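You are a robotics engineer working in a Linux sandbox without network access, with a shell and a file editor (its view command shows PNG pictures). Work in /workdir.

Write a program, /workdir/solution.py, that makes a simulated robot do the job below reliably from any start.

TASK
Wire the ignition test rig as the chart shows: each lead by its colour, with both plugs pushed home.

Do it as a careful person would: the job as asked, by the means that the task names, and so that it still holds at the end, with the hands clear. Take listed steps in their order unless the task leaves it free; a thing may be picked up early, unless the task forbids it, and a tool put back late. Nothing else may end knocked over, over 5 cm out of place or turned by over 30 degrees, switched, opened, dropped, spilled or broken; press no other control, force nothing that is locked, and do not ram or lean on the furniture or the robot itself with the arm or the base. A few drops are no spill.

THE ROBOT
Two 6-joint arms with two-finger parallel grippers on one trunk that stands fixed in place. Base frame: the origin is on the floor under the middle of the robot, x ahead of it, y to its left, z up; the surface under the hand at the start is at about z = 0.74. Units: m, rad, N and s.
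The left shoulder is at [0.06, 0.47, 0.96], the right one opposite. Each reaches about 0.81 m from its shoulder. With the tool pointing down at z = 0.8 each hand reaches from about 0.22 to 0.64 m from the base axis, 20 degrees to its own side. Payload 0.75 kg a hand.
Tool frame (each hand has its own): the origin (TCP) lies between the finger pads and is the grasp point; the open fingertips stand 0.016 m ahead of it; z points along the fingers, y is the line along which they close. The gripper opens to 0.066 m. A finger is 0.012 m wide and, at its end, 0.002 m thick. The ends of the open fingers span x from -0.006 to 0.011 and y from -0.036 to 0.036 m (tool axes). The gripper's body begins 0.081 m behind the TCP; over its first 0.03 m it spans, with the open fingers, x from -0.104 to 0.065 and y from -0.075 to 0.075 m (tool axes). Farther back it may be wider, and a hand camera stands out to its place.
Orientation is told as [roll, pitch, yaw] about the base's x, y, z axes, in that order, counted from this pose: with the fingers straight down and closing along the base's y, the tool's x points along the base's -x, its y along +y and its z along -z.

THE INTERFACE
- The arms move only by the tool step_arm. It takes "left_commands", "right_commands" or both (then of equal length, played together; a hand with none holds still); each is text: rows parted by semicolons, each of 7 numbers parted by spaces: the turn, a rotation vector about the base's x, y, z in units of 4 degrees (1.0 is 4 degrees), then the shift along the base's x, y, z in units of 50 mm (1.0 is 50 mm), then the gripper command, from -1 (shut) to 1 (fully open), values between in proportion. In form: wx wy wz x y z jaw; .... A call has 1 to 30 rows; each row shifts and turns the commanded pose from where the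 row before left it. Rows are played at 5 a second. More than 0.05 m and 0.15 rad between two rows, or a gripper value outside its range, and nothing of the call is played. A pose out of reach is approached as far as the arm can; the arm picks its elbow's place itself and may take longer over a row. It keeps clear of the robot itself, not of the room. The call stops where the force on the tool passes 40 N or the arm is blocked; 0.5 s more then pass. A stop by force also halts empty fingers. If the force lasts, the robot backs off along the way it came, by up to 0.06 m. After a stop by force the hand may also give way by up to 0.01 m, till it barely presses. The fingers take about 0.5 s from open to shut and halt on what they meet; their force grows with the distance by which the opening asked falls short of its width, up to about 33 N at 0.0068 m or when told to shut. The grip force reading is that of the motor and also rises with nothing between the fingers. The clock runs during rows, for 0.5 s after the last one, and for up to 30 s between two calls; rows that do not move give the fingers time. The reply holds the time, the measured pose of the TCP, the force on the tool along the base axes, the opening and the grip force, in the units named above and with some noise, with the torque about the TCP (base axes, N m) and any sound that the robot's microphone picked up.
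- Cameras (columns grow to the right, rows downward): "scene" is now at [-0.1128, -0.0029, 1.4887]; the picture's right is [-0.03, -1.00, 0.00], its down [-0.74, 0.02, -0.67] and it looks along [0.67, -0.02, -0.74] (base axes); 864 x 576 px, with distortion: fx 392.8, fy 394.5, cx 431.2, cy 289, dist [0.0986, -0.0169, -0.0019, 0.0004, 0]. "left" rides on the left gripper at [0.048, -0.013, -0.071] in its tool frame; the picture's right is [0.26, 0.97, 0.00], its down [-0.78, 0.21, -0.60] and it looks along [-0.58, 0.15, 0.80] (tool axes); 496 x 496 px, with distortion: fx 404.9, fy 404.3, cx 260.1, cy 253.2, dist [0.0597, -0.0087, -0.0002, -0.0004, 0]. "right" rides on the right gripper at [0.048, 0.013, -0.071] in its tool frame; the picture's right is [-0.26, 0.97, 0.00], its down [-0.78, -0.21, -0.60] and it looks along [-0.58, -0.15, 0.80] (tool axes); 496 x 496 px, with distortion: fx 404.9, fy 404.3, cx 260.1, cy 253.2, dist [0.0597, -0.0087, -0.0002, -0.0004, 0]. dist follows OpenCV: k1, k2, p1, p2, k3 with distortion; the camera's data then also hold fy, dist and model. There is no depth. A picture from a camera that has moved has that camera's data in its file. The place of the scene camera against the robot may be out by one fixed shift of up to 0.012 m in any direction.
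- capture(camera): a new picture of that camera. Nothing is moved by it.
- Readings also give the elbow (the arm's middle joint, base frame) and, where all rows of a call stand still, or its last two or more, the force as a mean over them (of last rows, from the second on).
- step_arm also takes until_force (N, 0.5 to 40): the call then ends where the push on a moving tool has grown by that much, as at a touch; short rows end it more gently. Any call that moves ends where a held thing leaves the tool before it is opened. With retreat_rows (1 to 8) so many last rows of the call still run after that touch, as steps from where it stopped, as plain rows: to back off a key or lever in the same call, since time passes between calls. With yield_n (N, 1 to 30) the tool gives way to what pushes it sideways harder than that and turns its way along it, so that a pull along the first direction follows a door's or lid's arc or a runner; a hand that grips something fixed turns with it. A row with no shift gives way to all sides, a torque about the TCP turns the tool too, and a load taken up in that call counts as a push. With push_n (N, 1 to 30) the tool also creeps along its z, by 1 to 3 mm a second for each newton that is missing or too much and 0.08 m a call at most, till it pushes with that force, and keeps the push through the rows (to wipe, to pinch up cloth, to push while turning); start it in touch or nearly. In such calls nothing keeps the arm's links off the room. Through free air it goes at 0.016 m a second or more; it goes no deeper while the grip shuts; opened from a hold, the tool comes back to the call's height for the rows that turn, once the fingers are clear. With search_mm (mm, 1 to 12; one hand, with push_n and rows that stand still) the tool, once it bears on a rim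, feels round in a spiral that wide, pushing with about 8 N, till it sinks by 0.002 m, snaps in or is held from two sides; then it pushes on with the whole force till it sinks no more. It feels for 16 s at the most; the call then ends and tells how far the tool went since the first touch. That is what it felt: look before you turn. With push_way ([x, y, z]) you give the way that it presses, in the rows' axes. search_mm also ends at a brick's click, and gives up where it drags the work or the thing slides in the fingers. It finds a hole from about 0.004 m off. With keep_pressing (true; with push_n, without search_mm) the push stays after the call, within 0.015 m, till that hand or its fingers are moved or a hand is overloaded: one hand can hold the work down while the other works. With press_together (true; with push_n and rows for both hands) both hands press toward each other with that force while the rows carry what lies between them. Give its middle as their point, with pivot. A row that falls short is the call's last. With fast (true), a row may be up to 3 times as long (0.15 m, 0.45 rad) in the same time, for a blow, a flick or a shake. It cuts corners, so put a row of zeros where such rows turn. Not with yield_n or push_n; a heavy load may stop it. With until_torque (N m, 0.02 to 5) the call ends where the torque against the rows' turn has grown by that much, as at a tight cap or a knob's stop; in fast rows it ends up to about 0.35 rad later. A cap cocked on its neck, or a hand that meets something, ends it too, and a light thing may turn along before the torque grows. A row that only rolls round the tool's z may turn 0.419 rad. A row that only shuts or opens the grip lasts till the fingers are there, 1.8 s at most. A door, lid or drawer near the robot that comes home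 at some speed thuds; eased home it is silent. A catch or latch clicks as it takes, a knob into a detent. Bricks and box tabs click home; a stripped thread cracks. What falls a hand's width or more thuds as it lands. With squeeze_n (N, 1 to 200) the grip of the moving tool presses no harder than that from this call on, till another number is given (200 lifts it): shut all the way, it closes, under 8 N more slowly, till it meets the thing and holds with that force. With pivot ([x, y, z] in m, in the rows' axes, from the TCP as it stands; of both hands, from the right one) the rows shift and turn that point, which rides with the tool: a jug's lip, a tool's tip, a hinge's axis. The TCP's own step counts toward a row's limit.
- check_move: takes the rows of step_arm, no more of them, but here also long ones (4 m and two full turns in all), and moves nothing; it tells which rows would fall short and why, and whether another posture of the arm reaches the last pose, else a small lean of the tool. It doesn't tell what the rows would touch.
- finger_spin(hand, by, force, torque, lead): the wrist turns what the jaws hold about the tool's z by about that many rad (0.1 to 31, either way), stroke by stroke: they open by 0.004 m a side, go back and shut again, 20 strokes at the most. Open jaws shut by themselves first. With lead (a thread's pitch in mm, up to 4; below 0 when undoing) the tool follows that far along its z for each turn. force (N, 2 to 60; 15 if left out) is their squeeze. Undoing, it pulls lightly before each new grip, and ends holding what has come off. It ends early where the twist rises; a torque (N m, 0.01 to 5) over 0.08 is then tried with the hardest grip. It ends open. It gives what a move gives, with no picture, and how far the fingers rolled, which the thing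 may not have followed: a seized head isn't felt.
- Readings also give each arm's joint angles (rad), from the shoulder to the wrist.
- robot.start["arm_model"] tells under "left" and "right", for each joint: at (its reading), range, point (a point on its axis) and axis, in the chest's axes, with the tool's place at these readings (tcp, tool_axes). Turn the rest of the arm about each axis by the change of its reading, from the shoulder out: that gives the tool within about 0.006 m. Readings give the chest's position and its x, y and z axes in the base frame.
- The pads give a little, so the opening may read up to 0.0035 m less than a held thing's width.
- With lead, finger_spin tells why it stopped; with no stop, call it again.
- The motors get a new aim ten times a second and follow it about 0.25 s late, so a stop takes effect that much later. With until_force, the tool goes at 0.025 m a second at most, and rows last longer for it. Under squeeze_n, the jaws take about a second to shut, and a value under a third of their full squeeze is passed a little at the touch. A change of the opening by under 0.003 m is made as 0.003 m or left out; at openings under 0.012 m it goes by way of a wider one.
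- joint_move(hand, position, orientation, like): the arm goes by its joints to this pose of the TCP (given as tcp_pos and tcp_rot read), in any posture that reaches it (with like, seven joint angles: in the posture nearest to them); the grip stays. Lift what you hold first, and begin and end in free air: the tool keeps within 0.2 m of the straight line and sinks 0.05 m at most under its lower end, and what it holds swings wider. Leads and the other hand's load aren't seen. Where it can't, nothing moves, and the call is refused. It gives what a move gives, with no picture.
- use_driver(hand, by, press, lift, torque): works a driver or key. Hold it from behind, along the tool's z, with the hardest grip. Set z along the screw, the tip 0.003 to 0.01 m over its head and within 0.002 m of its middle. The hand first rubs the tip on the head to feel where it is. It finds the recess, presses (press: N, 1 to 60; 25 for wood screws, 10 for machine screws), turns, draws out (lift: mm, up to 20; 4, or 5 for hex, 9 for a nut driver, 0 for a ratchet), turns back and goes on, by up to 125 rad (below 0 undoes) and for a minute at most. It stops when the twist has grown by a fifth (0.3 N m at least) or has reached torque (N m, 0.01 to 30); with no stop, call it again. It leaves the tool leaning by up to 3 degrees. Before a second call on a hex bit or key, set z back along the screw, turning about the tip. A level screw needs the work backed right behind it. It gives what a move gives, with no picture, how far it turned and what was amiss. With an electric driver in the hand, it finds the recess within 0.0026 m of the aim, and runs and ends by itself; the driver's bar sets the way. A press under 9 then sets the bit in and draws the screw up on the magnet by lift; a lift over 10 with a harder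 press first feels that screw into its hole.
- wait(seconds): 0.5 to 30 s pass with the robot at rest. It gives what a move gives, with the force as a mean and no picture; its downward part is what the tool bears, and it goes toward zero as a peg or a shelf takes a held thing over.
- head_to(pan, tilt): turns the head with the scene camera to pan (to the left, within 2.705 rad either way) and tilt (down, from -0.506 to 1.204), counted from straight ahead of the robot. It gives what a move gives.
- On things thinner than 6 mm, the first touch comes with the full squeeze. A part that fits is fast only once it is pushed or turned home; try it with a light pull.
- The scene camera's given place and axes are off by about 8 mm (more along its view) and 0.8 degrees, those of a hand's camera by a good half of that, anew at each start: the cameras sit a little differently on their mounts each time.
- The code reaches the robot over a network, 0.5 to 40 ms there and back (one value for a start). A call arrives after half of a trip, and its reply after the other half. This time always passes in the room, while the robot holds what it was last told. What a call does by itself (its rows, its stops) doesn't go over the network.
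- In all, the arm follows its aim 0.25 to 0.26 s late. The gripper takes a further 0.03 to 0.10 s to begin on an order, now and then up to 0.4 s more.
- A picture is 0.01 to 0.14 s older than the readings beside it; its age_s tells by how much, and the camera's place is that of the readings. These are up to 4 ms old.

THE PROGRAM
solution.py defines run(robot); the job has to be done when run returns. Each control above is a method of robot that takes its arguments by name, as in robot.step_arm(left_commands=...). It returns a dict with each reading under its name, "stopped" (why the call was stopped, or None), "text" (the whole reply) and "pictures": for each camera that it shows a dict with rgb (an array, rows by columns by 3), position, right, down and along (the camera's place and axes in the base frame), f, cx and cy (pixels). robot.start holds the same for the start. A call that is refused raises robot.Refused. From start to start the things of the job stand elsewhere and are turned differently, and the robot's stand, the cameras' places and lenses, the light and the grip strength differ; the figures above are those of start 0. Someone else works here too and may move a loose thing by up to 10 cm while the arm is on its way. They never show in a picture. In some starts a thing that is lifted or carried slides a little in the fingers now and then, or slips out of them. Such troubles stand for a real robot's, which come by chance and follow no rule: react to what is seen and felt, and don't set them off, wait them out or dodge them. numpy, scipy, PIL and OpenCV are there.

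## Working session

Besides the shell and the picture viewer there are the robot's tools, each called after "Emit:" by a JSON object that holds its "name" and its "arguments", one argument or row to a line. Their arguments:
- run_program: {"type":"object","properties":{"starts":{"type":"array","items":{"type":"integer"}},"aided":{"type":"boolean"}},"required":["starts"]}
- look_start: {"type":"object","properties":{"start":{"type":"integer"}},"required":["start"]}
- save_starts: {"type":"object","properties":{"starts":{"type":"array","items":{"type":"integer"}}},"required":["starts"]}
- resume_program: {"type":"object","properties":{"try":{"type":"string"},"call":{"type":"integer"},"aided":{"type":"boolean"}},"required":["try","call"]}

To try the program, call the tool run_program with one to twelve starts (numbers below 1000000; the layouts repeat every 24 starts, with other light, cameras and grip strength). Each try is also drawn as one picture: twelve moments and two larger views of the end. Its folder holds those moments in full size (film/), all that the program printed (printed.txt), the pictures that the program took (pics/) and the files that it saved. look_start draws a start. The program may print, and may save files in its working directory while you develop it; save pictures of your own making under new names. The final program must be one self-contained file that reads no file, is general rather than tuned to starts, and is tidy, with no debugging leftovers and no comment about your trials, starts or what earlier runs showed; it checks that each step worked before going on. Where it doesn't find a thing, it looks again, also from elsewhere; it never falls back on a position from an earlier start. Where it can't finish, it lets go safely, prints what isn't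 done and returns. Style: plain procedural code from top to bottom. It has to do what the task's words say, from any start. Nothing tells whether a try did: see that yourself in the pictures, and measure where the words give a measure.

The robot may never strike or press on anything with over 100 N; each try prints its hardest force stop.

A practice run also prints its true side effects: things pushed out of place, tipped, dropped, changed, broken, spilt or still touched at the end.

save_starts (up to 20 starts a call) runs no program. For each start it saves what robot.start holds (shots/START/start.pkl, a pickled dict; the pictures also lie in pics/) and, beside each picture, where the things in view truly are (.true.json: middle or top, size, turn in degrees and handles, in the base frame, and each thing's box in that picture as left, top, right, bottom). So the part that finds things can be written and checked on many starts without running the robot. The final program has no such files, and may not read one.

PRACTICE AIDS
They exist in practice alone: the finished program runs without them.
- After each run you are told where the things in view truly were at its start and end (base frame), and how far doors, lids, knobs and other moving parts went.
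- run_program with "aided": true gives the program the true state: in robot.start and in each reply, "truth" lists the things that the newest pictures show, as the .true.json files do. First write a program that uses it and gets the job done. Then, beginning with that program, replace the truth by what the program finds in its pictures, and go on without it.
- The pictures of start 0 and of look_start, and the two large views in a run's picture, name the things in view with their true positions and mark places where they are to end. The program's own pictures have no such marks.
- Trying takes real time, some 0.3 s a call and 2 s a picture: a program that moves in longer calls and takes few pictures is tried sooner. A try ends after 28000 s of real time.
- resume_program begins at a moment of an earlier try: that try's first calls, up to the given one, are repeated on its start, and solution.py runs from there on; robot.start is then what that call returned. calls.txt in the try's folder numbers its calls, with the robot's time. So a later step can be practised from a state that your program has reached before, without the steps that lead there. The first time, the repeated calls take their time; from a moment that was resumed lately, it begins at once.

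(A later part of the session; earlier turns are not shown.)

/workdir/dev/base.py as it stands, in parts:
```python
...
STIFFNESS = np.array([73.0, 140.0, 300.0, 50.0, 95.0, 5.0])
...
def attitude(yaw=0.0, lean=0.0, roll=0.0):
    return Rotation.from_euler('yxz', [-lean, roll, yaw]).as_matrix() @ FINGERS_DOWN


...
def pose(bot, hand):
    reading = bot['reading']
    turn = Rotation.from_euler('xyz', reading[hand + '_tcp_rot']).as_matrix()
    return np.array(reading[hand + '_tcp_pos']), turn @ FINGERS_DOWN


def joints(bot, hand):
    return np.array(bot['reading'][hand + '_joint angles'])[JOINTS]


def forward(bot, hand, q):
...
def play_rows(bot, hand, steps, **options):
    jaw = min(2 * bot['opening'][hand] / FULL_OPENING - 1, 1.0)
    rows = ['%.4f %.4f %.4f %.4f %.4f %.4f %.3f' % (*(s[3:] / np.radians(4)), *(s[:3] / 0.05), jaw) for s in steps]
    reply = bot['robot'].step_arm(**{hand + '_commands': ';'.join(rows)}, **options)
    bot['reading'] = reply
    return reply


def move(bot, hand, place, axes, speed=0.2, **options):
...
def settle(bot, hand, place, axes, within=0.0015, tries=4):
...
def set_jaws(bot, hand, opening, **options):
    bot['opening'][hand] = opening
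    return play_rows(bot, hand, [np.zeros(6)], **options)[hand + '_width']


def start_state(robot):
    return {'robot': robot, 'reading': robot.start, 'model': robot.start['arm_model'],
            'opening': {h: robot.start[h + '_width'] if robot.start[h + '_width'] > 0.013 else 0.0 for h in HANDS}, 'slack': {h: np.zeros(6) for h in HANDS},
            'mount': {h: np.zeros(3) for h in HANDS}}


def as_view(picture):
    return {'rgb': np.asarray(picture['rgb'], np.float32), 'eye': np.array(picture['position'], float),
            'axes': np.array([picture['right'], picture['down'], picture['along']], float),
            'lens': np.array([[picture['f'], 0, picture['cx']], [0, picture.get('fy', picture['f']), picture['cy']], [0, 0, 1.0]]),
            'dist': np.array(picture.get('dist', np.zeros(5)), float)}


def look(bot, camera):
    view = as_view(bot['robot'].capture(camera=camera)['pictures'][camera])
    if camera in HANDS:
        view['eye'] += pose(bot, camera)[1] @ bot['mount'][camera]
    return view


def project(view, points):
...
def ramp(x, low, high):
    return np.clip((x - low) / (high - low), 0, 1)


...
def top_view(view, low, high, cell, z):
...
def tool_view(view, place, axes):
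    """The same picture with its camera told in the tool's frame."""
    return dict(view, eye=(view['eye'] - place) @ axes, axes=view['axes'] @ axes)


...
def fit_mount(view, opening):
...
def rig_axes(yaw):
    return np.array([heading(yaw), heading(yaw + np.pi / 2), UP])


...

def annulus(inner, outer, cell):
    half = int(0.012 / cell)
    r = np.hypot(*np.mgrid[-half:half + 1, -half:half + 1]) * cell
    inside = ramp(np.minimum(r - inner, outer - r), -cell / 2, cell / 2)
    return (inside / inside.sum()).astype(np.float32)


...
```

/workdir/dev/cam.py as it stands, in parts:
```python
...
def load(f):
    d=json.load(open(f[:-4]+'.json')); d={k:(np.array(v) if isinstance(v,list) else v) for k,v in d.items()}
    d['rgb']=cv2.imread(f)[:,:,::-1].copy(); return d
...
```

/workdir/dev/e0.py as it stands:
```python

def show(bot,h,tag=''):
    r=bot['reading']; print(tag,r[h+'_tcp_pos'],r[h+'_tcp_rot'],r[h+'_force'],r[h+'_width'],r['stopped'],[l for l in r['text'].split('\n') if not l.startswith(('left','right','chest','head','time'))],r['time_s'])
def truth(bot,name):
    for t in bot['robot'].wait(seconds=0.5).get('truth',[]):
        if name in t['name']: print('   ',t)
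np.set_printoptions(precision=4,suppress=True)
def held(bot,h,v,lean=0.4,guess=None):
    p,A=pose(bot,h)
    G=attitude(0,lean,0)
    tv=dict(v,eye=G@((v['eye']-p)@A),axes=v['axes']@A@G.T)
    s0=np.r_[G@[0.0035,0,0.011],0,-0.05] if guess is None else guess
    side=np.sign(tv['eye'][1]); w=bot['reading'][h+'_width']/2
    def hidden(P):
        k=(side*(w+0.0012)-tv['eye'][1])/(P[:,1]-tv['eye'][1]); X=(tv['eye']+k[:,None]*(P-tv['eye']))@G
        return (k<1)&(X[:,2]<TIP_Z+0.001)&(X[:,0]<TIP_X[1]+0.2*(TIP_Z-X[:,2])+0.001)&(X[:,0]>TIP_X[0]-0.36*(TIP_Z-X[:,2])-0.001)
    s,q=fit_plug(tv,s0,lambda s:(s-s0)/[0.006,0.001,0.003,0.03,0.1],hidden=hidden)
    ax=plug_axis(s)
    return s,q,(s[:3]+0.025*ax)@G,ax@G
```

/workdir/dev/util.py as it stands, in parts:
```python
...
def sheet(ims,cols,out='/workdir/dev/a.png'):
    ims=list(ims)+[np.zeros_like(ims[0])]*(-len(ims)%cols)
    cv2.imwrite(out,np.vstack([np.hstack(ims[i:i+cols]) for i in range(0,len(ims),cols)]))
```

View /workdir/dev/a.png

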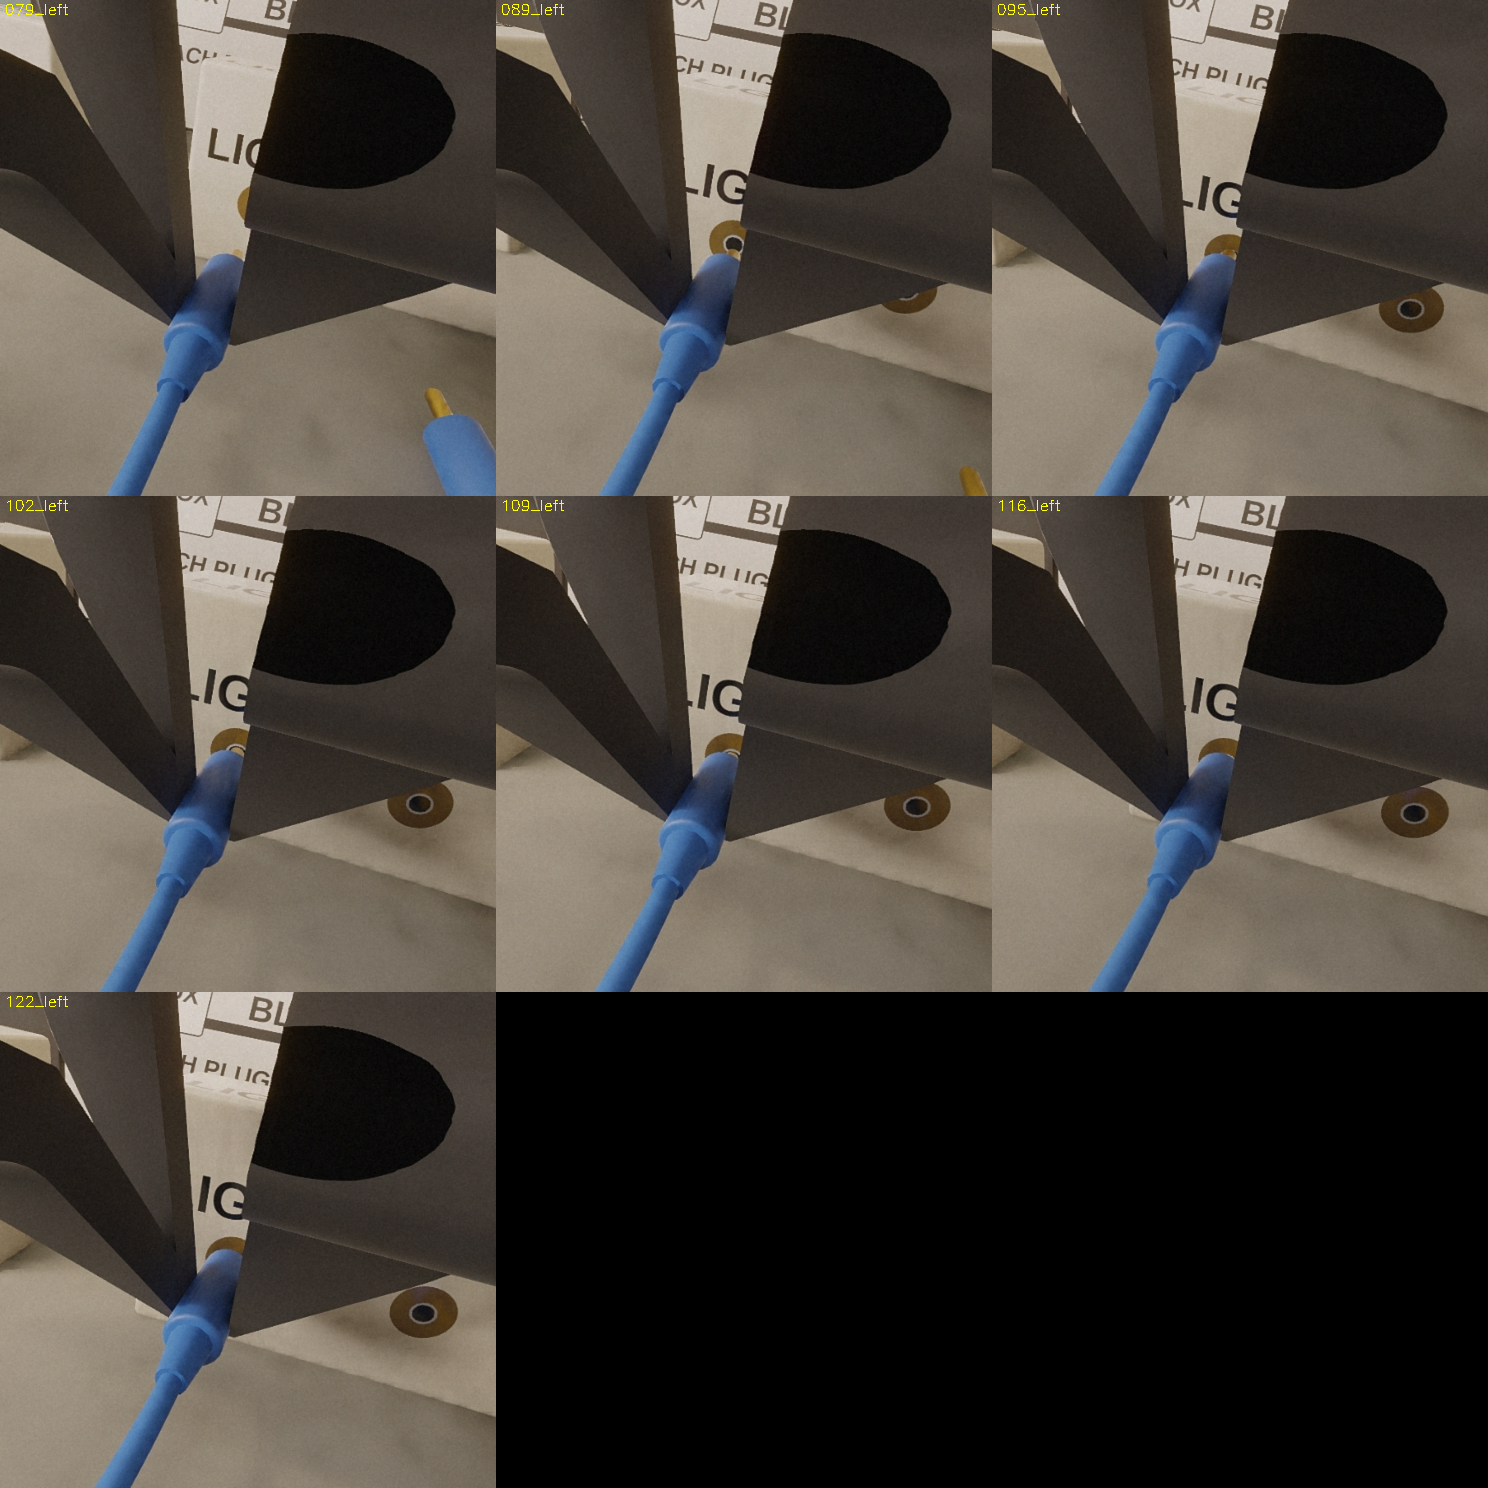

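```bash
cd /workdir && cat > dev/e10.py <<'EOF'
def run(robot):
    bot=start_state(robot); h='left'
    r=robot.wait(seconds=0.5); bot['reading']=r
    A=attitude(0.12,0.4,-0.1); ax=rig_axes(0.12)
    C=np.array([0.4845,0.0945,0.7772])
    settle(bot,h,C-0.022*ax[0],A); move(bot,h,C-0.012*ax[0],A)
    tip=np.array([0.0035,0,0.011])+0.025*(ax[0]@A)
    def where():
        p,B=pose(bot,h); return ax@(p+B@tip-C-A@tip)
    for i in range(20):
        off=where()
        if off[0]>0.0005: break
        play_rows(bot,h,[np.r_[(0.002 if off[0]<-0.004 else 0.001)*ax[0]-0.5*(off[1]*ax[1]+off[2]*ax[2]),0,0,0]])
        show(bot,h,'near %d %s'%(i,where()*1000))
    s0=where()[0]; sent=np.zeros(6)
    for i,F in enumerate([2,4,6,8,10,12,14,16,18,20,20,22,22,24,24,26,26,28,28]):
        p,B=pose(bot,h); J=forward(bot,h,joints(bot,h))[2]
        comp=J@((J.T@np.r_[ax[0],np.cross(B@tip,ax[0])])/STIFFNESS)
        want=np.r_[(where()[0]-s0+0.0005)*ax[0],0,0,0]+comp*F
        play_rows(bot,h,[want-sent]); sent=want
        show(bot,h,'push %d %s F %.1f'%(i,where()*1000,F))
        if i%4==3: look(bot,h); truth(bot,'blue bullet')
        if 'click' in bot['reading']['text'] or bot['reading']['stopped']: print(bot['reading']['text'],bot['reading'].keys()); break
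    look(bot,h); truth(bot,'blue bullet')
EOF
cat dev/base.py dev/e0.py dev/e10.py > solution.py
```

```text
(no output)
```

Emit:
{"name": "resume_program", "arguments": {
  "try": "runs/009_start0",
  "call": 65,
  "aided": true
}}

```text
start 0: the program ran to its end; ended at 71 s after 31 calls; force stops 1, the hardest at 40 N; side effects: rig blue lead a is still touched; picture: runs/018_start0/film.png
truly, at the start (base frame, m): green test lead middle [0.317, 0.142, 0.743]; green bullet plug middle [0.39, 0.201, 0.746], turned -74.0 degrees; green bullet plug middle [0.409, 0.133, 0.746], turned -74.0 degrees; yellow test lead middle [0.284, 0.265, 0.743]; yellow bullet plug middle [0.36, 0.32, 0.746], turned -76.0 degrees; yellow bullet plug middle [0.376, 0.252, 0.746], turned -76.0 degrees; red test lead middle [0.319, -0.268, 0.743]; red bullet plug middle [0.4, -0.205, 0.746], turned -72.0 degrees; red bullet plug middle [0.422, -0.272, 0.746], turned -72.0 degrees; blue test lead middle [0.35, 0.032, 0.743]; blue bullet plug middle [0.424, 0.089, 0.746], turned -74.0 degrees; blue bullet plug middle [0.443, 0.021, 0.746], turned -74.0 degrees; black test lead middle [0.299, -0.087, 0.743]; black bullet plug middle [0.382, -0.046, 0.746], turned -86.0 degrees; black bullet plug middle [0.387, -0.116, 0.746], turned -86.0 degrees
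truly, at the end (base frame, m): green test lead middle [0.317, 0.142, 0.743]; green bullet plug middle [0.39, 0.201, 0.746], turned -74.0 degrees; green bullet plug middle [0.409, 0.133, 0.746], turned -74.0 degrees; yellow test lead middle [0.284, 0.265, 0.743]; yellow bullet plug middle [0.36, 0.32, 0.746], turned -76.0 degrees; yellow bullet plug middle [0.376, 0.252, 0.746], turned -76.0 degrees; red test lead middle [0.319, -0.268, 0.743]; red bullet plug middle [0.4, -0.205, 0.746], turned -72.0 degrees; red bullet plug middle [0.422, -0.272, 0.746], turned -72.0 degrees; blue test lead middle [0.394, 0.059, 0.753]; blue bullet plug middle [0.497, 0.078, 0.766], turned -90.0 degrees; blue bullet plug middle [0.459, 0.006, 0.746], turned -97.0 degrees; black test lead middle [0.299, -0.087, 0.743]; black bullet plug middle [0.382, -0.046, 0.746], turned -86.0 degrees; black bullet plug middle [0.387, -0.116, 0.746], turned -86.0 degrees; wiring chart middle [0.776, 0.085, 0.873], turned -88.0 degrees
.3245 -2.7332 -0.09  ] F 18.0 [0.4971, 0.0933, 0.7772] [-0.101, -0.395, 0.155] [-31.5, 9.5, 3.4] 0.0099 None [] 68.9
push 9 [12.3901 -3.0322 -0.1861] F 20.0 [0.4972, 0.093, 0.7771] [-0.103, -0.395, 0.157] [-36.3, 11.5, 3.5] 0.0099 None [] 69.6
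push 10 [11.7938 -2.1337  0.3359] F 20.0 [0.4965, 0.0937, 0.7776] [-0.101, -0.396, 0.16] [-5.3, 5.6, 2.2] 0.0099 stopped in row 1 (left hand): the force on the tool passed its limit at 40 N (the readings are from after the stop); the commanded pose is now the measured one ['stops so far: 1, the hardest at 40 N', 'stopped in row 1 (left hand): the force on the tool passed its limit at 40 N (the readings are from after the stop); the commanded pose is now the measured one'] 70.4
time_s: 70.4
left_tcp_pos: [0.4965, 0.0937, 0.7776]
left_tcp_rot: [-0.101, -0.396, 0.16]
left_force: [-5.3, 5.6, 2.2]
left_torque: [-0.11, -0.23, -0.04]
left_width: 0.0099
left_grasp_force: 33.3
left_joint angles: [0.801, 0.82, 0.0, 1.314, -0.393, 0.73, 1.197]
left_elbow: [0.2411, 0.284, 1.1211]
right_tcp_pos: [0.3021, -0.4513, 1.0066]
right_tcp_rot: [0.028, -0.003, -0.005]
right_force: [0.7, -0.1, -0.4]
right_torque: [-0.01, -0.03, -0.03]
right_width: 0.0201
right_grasp_force: 0.0
right_joint angles: [0.054, -0.372, 0.0, 2.126, 0.028, 1.382, 0.052]
right_elbow: [0.007, -0.473, 1.2611]
left joints allow a turn about the tool's z of: [4.189, -1.745]
chest position: [0.0, -0.0001, 0.9601]
chest axes: [[1.0, 0.0, 0.0001], [0.0, 1.0, 0.0], [-0.0001, 0.0, 1.0]]
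head pan, tilt: [0.0, 0.85]
stops so far: 1, the hardest at 40 N
stopped in row 1 (left hand): the force on the tool passed its limit at 40 N (the readings are from after the stop); the commanded pose is now the measured one dict_keys(['stopped', 'text', 'time_s', 'left_tcp_pos', 'left_tcp_rot', 'left_force', 'left_torque', 'left_width', 'left_grasp_force', 'left_joint angles', 'left_elbow', 'right_tcp_pos', 'right_tcp_rot', 'right_force', 'right_torque', 'right_width', 'right_grasp_force', 'right_joint angles', 'right_elbow', "left joints allow a turn about the tool's z of", 'chest position', 'chest axes', 'head pan, tilt', 'stops so far', 'stopped in row 1 (left hand)', 'truth', 'pictures'])
    {'name': 'blue bullet plug', 'centre': [0.497, 0.078, 0.766], 'size': [0.012, 0.012, 0.05], 'yaw': -90.0, 'tilt': 89, 'foot_top_z': [0.758, 0.774]}
    {'name': 'blue bullet plug', 'centre': [0.459, 0.006, 0.746], 'size': [0.012, 0.012, 0.05], 'yaw': -97.0, 'tilt': 90, 'foot_top_z': [0.738, 0.753]}
```

```bash
cd /workdir && grep -v "0.746\]" runs/018_start0/printed.txt | cut -c1-200 | head -24
```

```text
near 0 [-10.9051   0.0227   0.8541] [0.4737, 0.0931, 0.7781] [-0.11, -0.396, 0.168] [-7.5, 8.4, 3.9] 0.0103 None [] 53.6
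near 1 [-8.0628 -0.861   0.3102] [0.4766, 0.0926, 0.7775] [-0.112, -0.398, 0.168] [-8.5, 8.7, 3.5] 0.0103 None [] 54.3
near 2 [-6.2398 -0.6073 -0.3417] [0.4784, 0.0931, 0.7769] [-0.112, -0.396, 0.167] [-7.3, 9.5, 3.3] 0.0103 None [] 55.0
near 3 [-4.6548 -0.0132 -0.0396] [0.4799, 0.0939, 0.7772] [-0.113, -0.396, 0.167] [-8.4, 8.7, 2.1] 0.0103 None [] 55.7
near 4 [-3.2409  0.0178  0.3604] [0.4813, 0.0941, 0.7776] [-0.113, -0.396, 0.167] [-8.6, 8.8, 2.7] 0.0103 None [] 56.4
near 5 [-2.8079  0.2883 -0.0417] [0.4817, 0.0944, 0.7772] [-0.112, -0.396, 0.167] [-7.6, 9.1, 2.8] 0.0103 None [] 57.1
near 6 [-1.2434 -0.1018 -0.1417] [0.4833, 0.0942, 0.7771] [-0.112, -0.396, 0.167] [-8.6, 8.4, 2.7] 0.0103 None [] 57.9
near 7 [ 0.2184  0.3263 -0.1417] [0.4847, 0.0948, 0.7771] [-0.112, -0.396, 0.167] [-7.9, 8.4, 1.5] 0.0103 None [] 58.6
near 8 [ 0.3057  0.2151 -0.1417] [0.4848, 0.0947, 0.7771] [-0.112, -0.396, 0.167] [-7.3, 8.6, 2.2] 0.0103 None [] 59.3
near 9 [ 1.1035 -0.6869  0.0583] [0.4857, 0.0939, 0.7773] [-0.112, -0.396, 0.167] [-8.5, 9.4, 3.3] 0.0103 None [] 60.0
push 0 [ 2.6576 -0.8703 -0.002 ] F 2.0 [0.4873, 0.0938, 0.7773] [-0.108, -0.394, 0.168] [-7.4, 4.3, 2.3] 0.0103 None [] 60.8
push 1 [ 3.3812 -1.0306 -0.048 ] F 4.0 [0.488, 0.0939, 0.7772] [-0.109, -0.396, 0.162] [-7.1, 1.5, 2.1] 0.0103 None [] 61.5
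push 2 [ 5.5129 -1.0618  0.1018] F 6.0 [0.4901, 0.0941, 0.7773] [-0.108, -0.398, 0.162] [-10.9, 5.1, 0.5] 0.0099 None [] 62.4
push 3 [ 6.4987 -1.4683  0.2498] F 8.0 [0.4911, 0.0939, 0.7774] [-0.106, -0.4, 0.157] [-19.3, 8.9, 0.0] 0.0099 None [] 63.2
    {'name': 'blue bullet plug', 'centre': [0.492, 0.078, 0.766], 'size': [0.012, 0.012, 0.05], 'yaw': -91.0, 'tilt': 89, 'foot_top_z': [0.759, 0.774]}
push 4 [ 7.2487 -1.6494  0.1918] F 10.0 [0.4919, 0.0937, 0.7774] [-0.103, -0.398, 0.159] [-20.9, 10.6, 1.1] 0.0099 None [] 65.0
push 5 [ 8.0036 -2.1212 -0.0082] F 12.0 [0.4927, 0.0934, 0.7772] [-0.103, -0.398, 0.156] [-22.8, 10.0, 2.6] 0.0099 None [] 65.7
push 6 [10.7613 -2.1134  0.2498] F 14.0 [0.4954, 0.0939, 0.7774] [-0.106, -0.4, 0.152] [-20.0, 6.2, -2.4] 0.0099 None ['heard: snap'] 66.4
push 7 [12.1303 -2.3698  0.2278] F 16.0 [0.4968, 0.0938, 0.7774] [-0.108, -0.399, 0.154] [-28.3, 10.4, 0.0] 0.0099 None [] 67.1
    {'name': 'blue bullet plug', 'centre': [0.497, 0.078, 0.767], 'size': [0.012, 0.012, 0.05], 'yaw': -92.0, 'tilt': 88, 'foot_top_z': [0.758, 0.775]}
push 8 [12.3245 -2.7332 -0.09  ] F 18.0 [0.4971, 0.0933, 0.7772] [-0.101, -0.395, 0.155] [-31.5, 9.5, 3.4] 0.0099 None [] 68.9
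push 9 [12.3901 -3.0322 -0.1861] F 20.0 [0.4972, 0.093, 0.7771] [-0.103, -0.395, 0.157] [-36.3, 11.5, 3.5] 0.0099 None [] 69.6
push 10 [11.7938 -2.1337  0.3359] F 20.0 [0.4965, 0.0937, 0.7776] [-0.101, -0.396, 0.16] [-5.3, 5.6, 2.2] 0.0099 stopped in row 1 (left hand): the force on the tool passed its limit at 40 N (the readi
time_s: 70.4
```

```bash
cd /workdir && cat dev/t5.py; cat >> dev/base.py <<'EOF'


SOCKET_HEIGHT = 0.766
ROW = np.array([0.312, 0.216, 0.168, 0.072, 0.024, -0.024, -0.120, -0.168, -0.216, -0.312])


def find_rig(view):
    cell = 0.002
    grid, rgb, seen = top_view(view, (0.34, -0.56), (0.72, 0.56), cell, SOCKET_HEIGHT)
    level = np.log(rgb.min(-1) + 0.05).astype(np.float32)
    warm = (np.log(rgb[..., 0] + 0.05) - np.log(rgb[..., 2] + 0.05)).astype(np.float32)
    spot, around = annulus(-1, 0.006, cell, 0.02), annulus(0.010, 0.016, cell, 0.02)
    spots = np.sqrt(ramp(cv2.filter2D(level, -1, around - spot), 0.05, 0.6) * ramp(cv2.filter2D(warm, -1, spot - around), 0, 0.25))
    spots = cv2.GaussianBlur(spots * ramp(cv2.filter2D(level, -1, around), -0.3, 0) * seen, (0, 0), 1)
    best = (0, None, None)
    for yaw in np.arange(-0.25, 0.25, 0.008):
        for scale in np.arange(0.96, 1.041, 0.01):
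            shifts = np.outer(ROW * scale / cell, rig_axes(yaw)[1, :2])
            total = sum(ndimage.shift(spots, -np.round(shift), order=0) for shift in shifts) / len(ROW)
            if total.max() > best[0]:
                best = (total.max(), grid[np.unravel_index(total.argmax(), total.shape)], yaw, scale)
    return best
EOF
python3 - <<'EOF'
s=open('/workdir/dev/base.py').read()
s=s.replace("def annulus(inner, outer, cell):\n    half = int(0.012 / cell)","def annulus(inner, outer, cell, extent=0.012):\n    half = int(extent / cell)")
open('/workdir/dev/base.py','w').write(s)
EOF
cat > dev/t12.py <<'EOF'
import sys,pickle,time,json,glob; sys.path.insert(0,'/workdir/dev')
from base import *
from util import *
ims=[]
for s in range(24):
    S=pickle.load(open(f'/workdir/shots/{s}/start.pkl','rb')); v=as_view(S['pictures']['scene'])
    t=time.time(); sc,c,yaw,scale=find_rig(v)
    T=json.load(open(glob.glob(f'/workdir/shots/{s}/pics/*scene.true.json')[0]))
    T=T if isinstance(T,list) else list(T.values())[0]
    ch=[x for x in T if 'chart' in x['name']]
    print(s,round(sc,2),c,round(np.degrees(yaw),1),round(scale,2),round(time.time()-t,1),[(x['centre'],x['yaw']) for x in ch])
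    px=project(v,c+np.outer(ROW*scale,rig_axes(yaw)[1]))
    im=np.ascontiguousarray(v['rgb'][:,:,::-1].astype(np.uint8))
    m=px.mean(0).astype(int); im=cv2.resize(im[m[1]-30:m[1]+20,m[0]-190:m[0]+190],None,fx=2,fy=2,interpolation=cv2.INTER_CUBIC)
    for p in px: cv2.circle(im,tuple(np.round((p-m+[190.5,30.5])*2-0.5).astype(int).tolist()),8,(255,0,255),1)
    ims.append(im)
sheet(ims,2)
EOF
python3 dev/t12.py
```

```text
from base import *
import pickle,json,time
for s in range(24):
    d=pickle.load(open(f'../shots/{s}/start.pkl','rb'))
    v=as_view(d['pictures']['scene'])
    T=[t for t in json.load(open(f'../shots/{s}/pics/000_scene.true.json'))['things'] if 'plug' in t['name']]
    t0=time.time()
    grid,rgb,seen=top_view(v,(0.22,-0.5),(max(t['centre'][0] for t in T)+0.04,0.55),0.0015,0.746)
    maps=colour_maps(rgb,0.0015)
    out=''
    for c in maps:
        f=plug_candidates(maps[c],grid,0.0015,np.radians(np.arange(0,360,10)),3)
        out+=' '+c[:3]
        for p in f:
            t=min((t for t in T if c in t['name']),key=lambda t:np.linalg.norm(p['place']-t['centre']))
            e=np.linalg.norm(p['place']-t['centre'])
            out+=' %.2f'%p['score']+('(%d)'%np.degrees(wrap(p['yaw']-np.radians(t['yaw']+90))) if e<0.028 else 'X')
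    print(s,out,'%.1f'%(time.time()-t0))Traceback (most recent call last):
  File "/workdir/dev/t12.py", line 10, in <module>
    ch=[x for x in T if 'chart' in x['name']]
                   ^
TypeError: 'float' object is not iterable
```

View /workdir/dev/a.png

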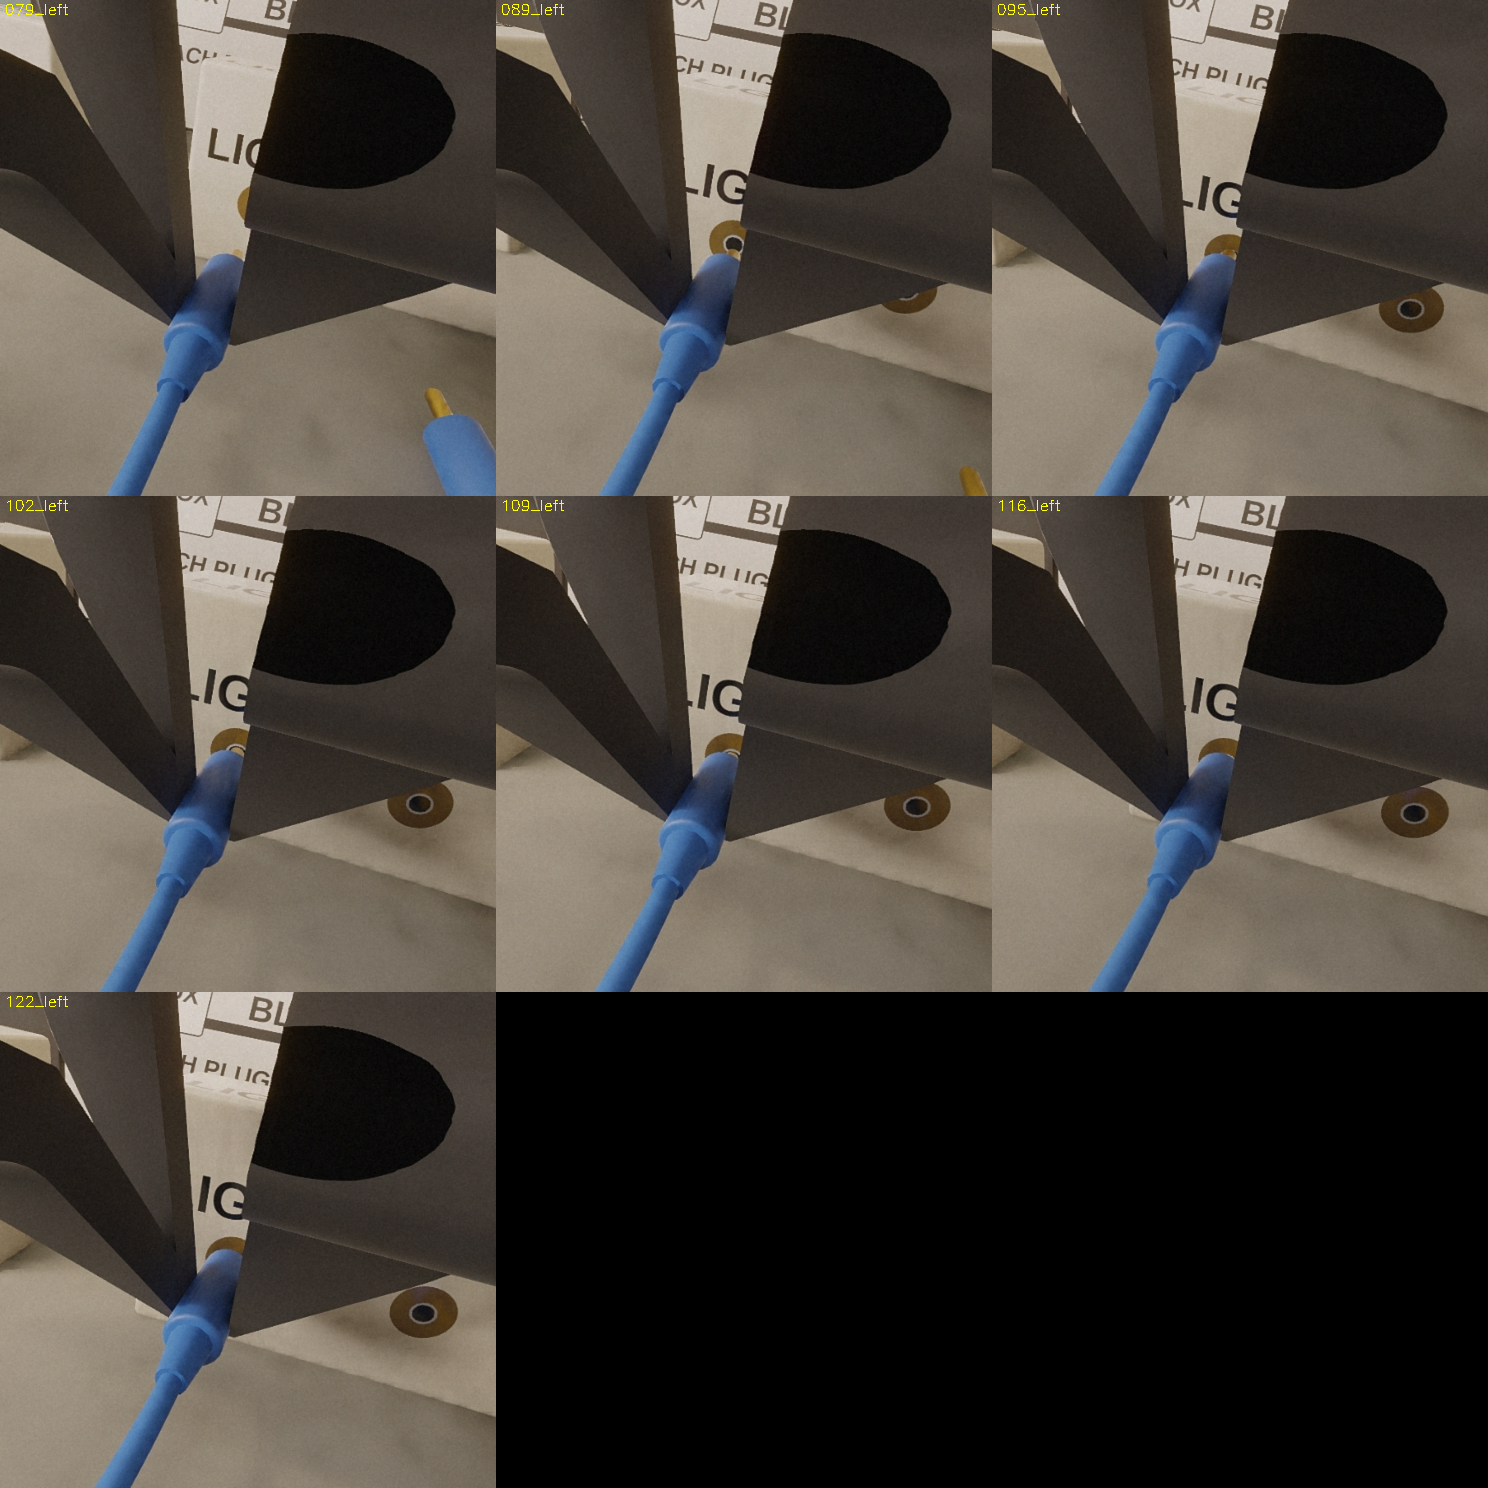

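```bash
cd /workdir && sed -i "s/T=T if isinstance(T,list) else list(T.values())\[0\]/T=T['things']/" dev/t12.py && python3 dev/t12.py
```

```text
0 0.9 [0.522 0.01  0.766] -0.6 1.01 3.3 []
1 0.84 [0.512 0.108 0.766] -0.1 1.01 3.5 []
2 0.81 [0.528 0.022 0.766] -0.6 1.02 3.3 []
3 0.94 [0.516 0.    0.766] -1.0 1.02 3.4 []
4 0.77 [0.508 0.014 0.766] -0.1 1.01 3.3 []
5 0.86 [0.492 0.02  0.766] 0.3 0.99 3.2 []
6 0.94 [ 0.526 -0.038  0.766] -1.0 1.01 3.3 [([0.734, -0.102, 0.873], -83.0)]
7 0.92 [0.528 0.01  0.766] -0.1 1.01 3.3 []
8 0.83 [ 0.58  -0.042  0.766] 0.3 1.02 3.3 []
9 0.85 [0.584 0.062 0.766] 0.3 1.02 3.3 []
10 0.86 [0.51  0.012 0.766] -0.6 1.01 3.3 []
11 0.77 [0.494 0.01  0.766] -0.6 1.0 3.3 []
12 0.9 [ 0.454 -0.034  0.766] -0.6 1.0 3.3 []
13 0.86 [ 0.576 -0.026  0.766] 0.8 1.01 3.4 []
14 0.92 [0.504 0.01  0.766] 0.3 1.01 3.3 []
15 0.97 [ 0.508 -0.038  0.766] -0.1 1.02 3.3 []
16 0.92 [0.542 0.002 0.766] -0.1 1.02 3.3 [([0.766, 0.117, 0.873], -78.0)]
17 0.93 [ 0.556 -0.036  0.766] -0.6 0.99 3.2 []
18 0.92 [0.522 0.07  0.766] -0.6 1.01 3.2 []
19 0.74 [ 0.47  -0.052  0.766] -1.0 1.01 3.2 [([0.74, 0.062, 0.873], -89.0)]
20 0.89 [0.538 0.004 0.766] -0.1 1.01 3.2 []
21 0.9 [0.514 0.128 0.766] -0.6 1.01 3.3 []
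22 0.91 [ 0.58  -0.056  0.766] 0.3 1.03 3.3 []
23 0.94 [ 0.51  -0.016  0.766] -0.1 1.01 3.4 []
```

View /workdir/dev/a.png

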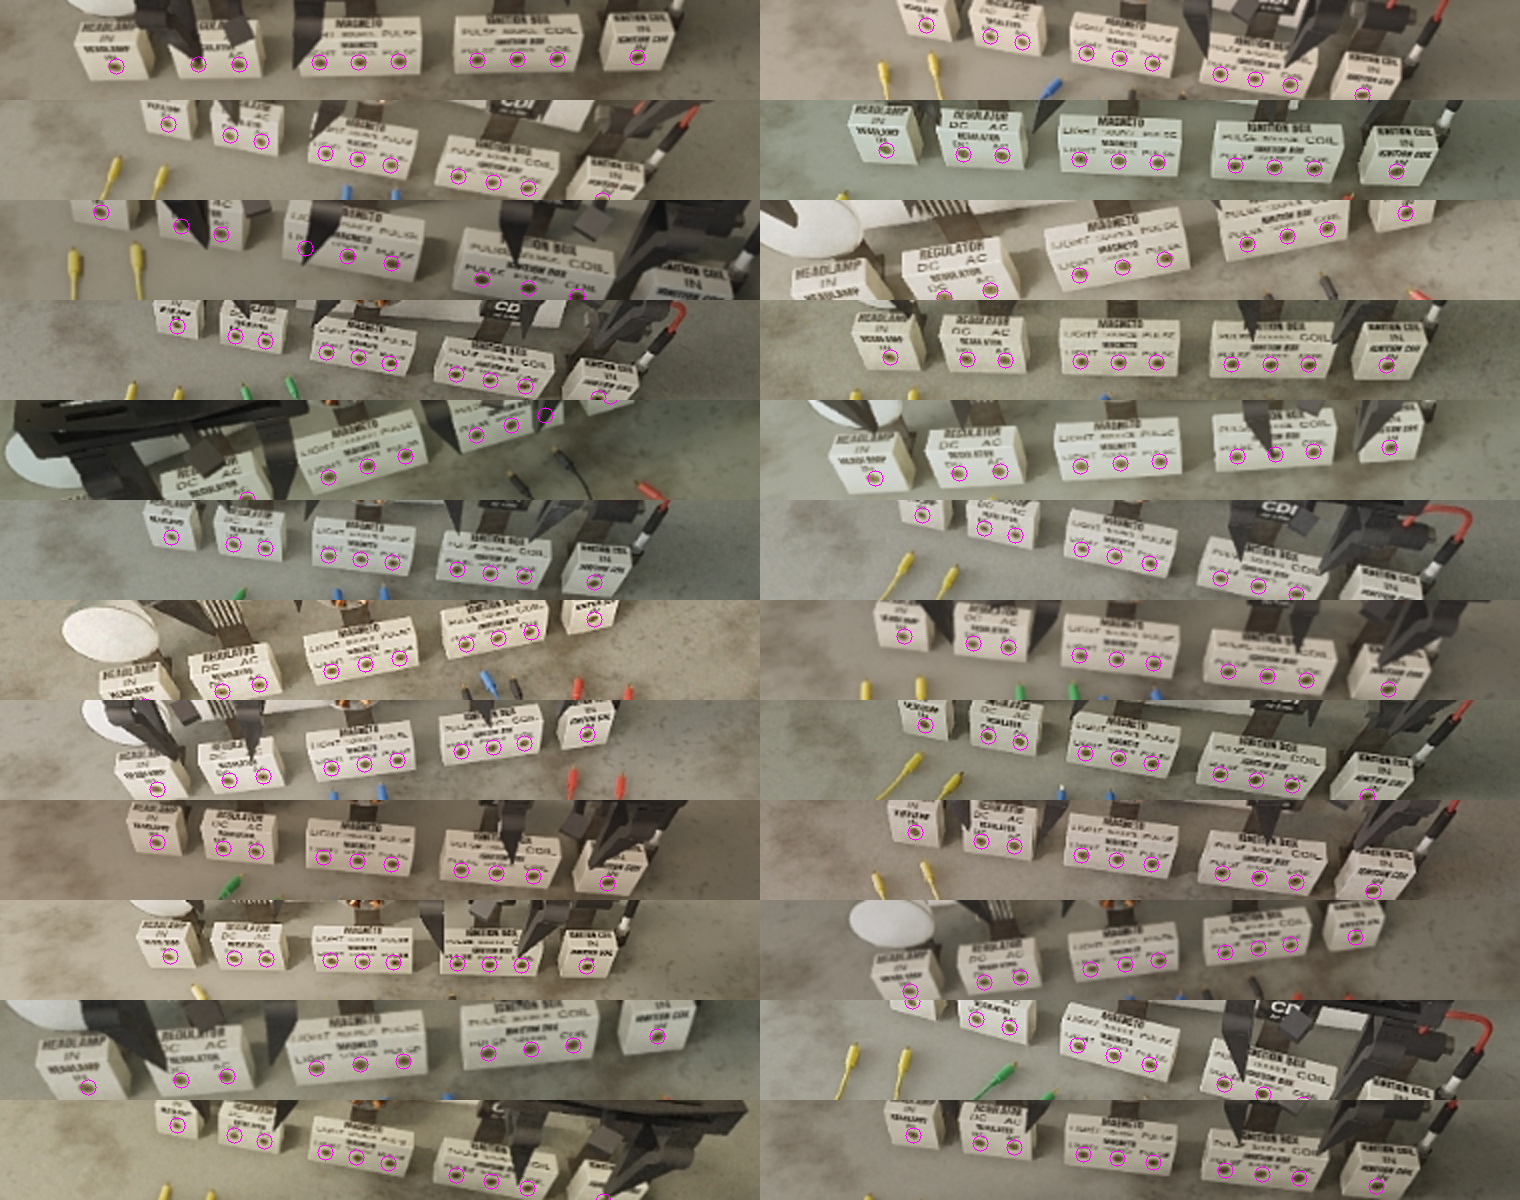

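```bash
cd /workdir && python3 - <<'EOF'
import pickle,numpy as np
np.set_printoptions(precision=3,suppress=True,linewidth=200)
S=pickle.load(open('shots/0/start.pkl','rb'))
for k,v in S['arm_model']['left'].items(): print(k,np.array(v).tolist())
for s in range(24):
    S=pickle.load(open(f'shots/{s}/start.pkl','rb')); print(S['chest position'],S['head pan, tilt'],end='; ')
EOF
cat > dev/e11.py <<'EOF'
import pickle
def reachable(bot,hand,place,axes):
    wrist=place-0.2*axes[:,2]
    return 0.25<np.linalg.norm(wrist-[0.06,0.47*(1 if hand=='left' else -1),0.96])<0.58
def run(robot):
    bot=start_state(robot); log=[]
    for h,s in (('left',1),('right',-1)):
        move(bot,h,np.array([0.3,0.45*s,1.0]),attitude())
    robot.head_to(pan=0,tilt=0.85)
    sv=look(bot,'scene'); sc,c,yaw,scale=find_rig(sv); print(sc,c,yaw,scale)
    rng=np.random.default_rng(1)
    for h,s in (('left',1),('right',-1)):
        set_jaws(bot,h,0.066)
        move(bot,h,np.array([0.33,0.44*s,0.87]),attitude(0.8*s,0,0))
        v=look(bot,h); m,q=fit_mount(tool_view(v,*pose(bot,h)),bot['reading'][h+'_width']); print(h,m,q); bot['mount'][h]=m
        for y in (0.28,0.24,0.19,0.19,0.12,0.12,0.05,0.05,0.03,0.0,-0.03):
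            for k in range(200):
                A=attitude(rng.uniform(-0.6,0.6),rng.uniform(0.25,0.7),rng.uniform(-0.5,0.2)*s)
                along=A@[-0.58,0.15*s,0.8]
                p=c+[0,y*s,0]-along*rng.uniform(0.07,0.14)
                if reachable(bot,h,p,A) and p[2]>0.805 and p[0]<c[0]-0.065: break
            else: continue
            move(bot,h,p,A); v=look(bot,h)
            log.append((h,dict(v,rgb=v['rgb'].astype(np.uint8)),pose(bot,h),joints(bot,h),bot['slack'][h].copy(),p))
        move(bot,h,np.array([0.33,0.2*s,0.95]),attitude())
        move(bot,h,np.array([0.3,0.45*s,1.0]),attitude())
    pickle.dump((log,c,bot['model'],sv),open('log.pkl','wb'))
EOF
cat dev/base.py dev/e0.py dev/e11.py > solution.py
```

```text
at [1.04912, 0.21677, 0.0, 1.26379, 0.0, 1.67848, 1.04441]
range [[-3.05433, 3.05433], [-1.81514, 1.22173], [0.0, 0.0], [0.03491, 3.10669], [-3.05433, 3.05433], [-1.8326, 2.19911], [-3.05433, 3.05433]]
point [[0.06, 0.47, -0.048], [0.06, 0.47, 0.0], [0.06, 0.47, 0.0], [0.1211, 0.3636, 0.2802], [0.2204, 0.191, 0.2982], [0.27, 0.1046, 0.3072], [0.2691, 0.1062, 0.2025]]
axis [[0.0, 0.0, -1.0], [0.867, 0.4984, 0.0], [0.0, 0.0, 0.0], [0.867, 0.4984, 0.0], [-0.4963, 0.8634, -0.0901], [0.867, 0.4984, -0.0001], [0.0088, -0.0151, 0.9998]]
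slides [False, False, False, False, False, False, False]
tcp [0.2684, 0.1076, 0.1075]
tool_axes [[-1.0, 0.0038, 0.0081], [0.0039, 0.9999, 0.0151], [-0.008, 0.0151, -0.9999]]
[0.0, -0.0001, 0.9601] [-0.031, 0.831]; [0.0001, -0.0, 0.9598] [0.209, 1.028]; [-0.0001, 0.0, 0.96] [0.23, 1.056]; [-0.0001, 0.0, 0.96] [0.038, 0.974]; [0.0001, 0.0002, 0.96] [0.227, 0.813]; [0.0, -0.0001, 0.96] [-0.237, 1.056]; [-0.0, -0.0001, 0.9599] [0.215, 0.909]; [-0.0001, -0.0001, 0.96] [0.021, 0.97]; [0.0, -0.0001, 0.9599] [-0.387, 0.942]; [-0.0, 0.0001, 0.9603] [-0.08, 0.834]; [-0.0001, -0.0001, 0.9602] [0.136, 1.056]; [-0.0001, -0.0002, 0.96] [0.265, 0.859]; [0.0001, 0.0, 0.9599] [-0.26, 1.014]; [0.0001, 0.0001, 0.96] [0.164, 0.792]; [0.0, -0.0001, 0.96] [-0.168, 1.051]; [0.0001, 0.0, 0.9599] [0.22, 1.112]; [-0.0, -0.0, 0.9599] [0.124, 0.894]; [0.0001, 0.0001, 0.9601] [0.175, 1.018]; [-0.0001, -0.0, 0.9598] [0.021, 0.894]; [-0.0001, -0.0002, 0.9601] [-0.173, 0.833]; [-0.0001, 0.0001, 0.9599] [-0.127, 0.97]; [0.0001, -0.0, 0.96] [0.335, 0.89]; [-0.0, -0.0, 0.9601] [0.253, 0.789]; [0.0002, -0.0002, 0.9599] [0.148, 0.963]; 
```

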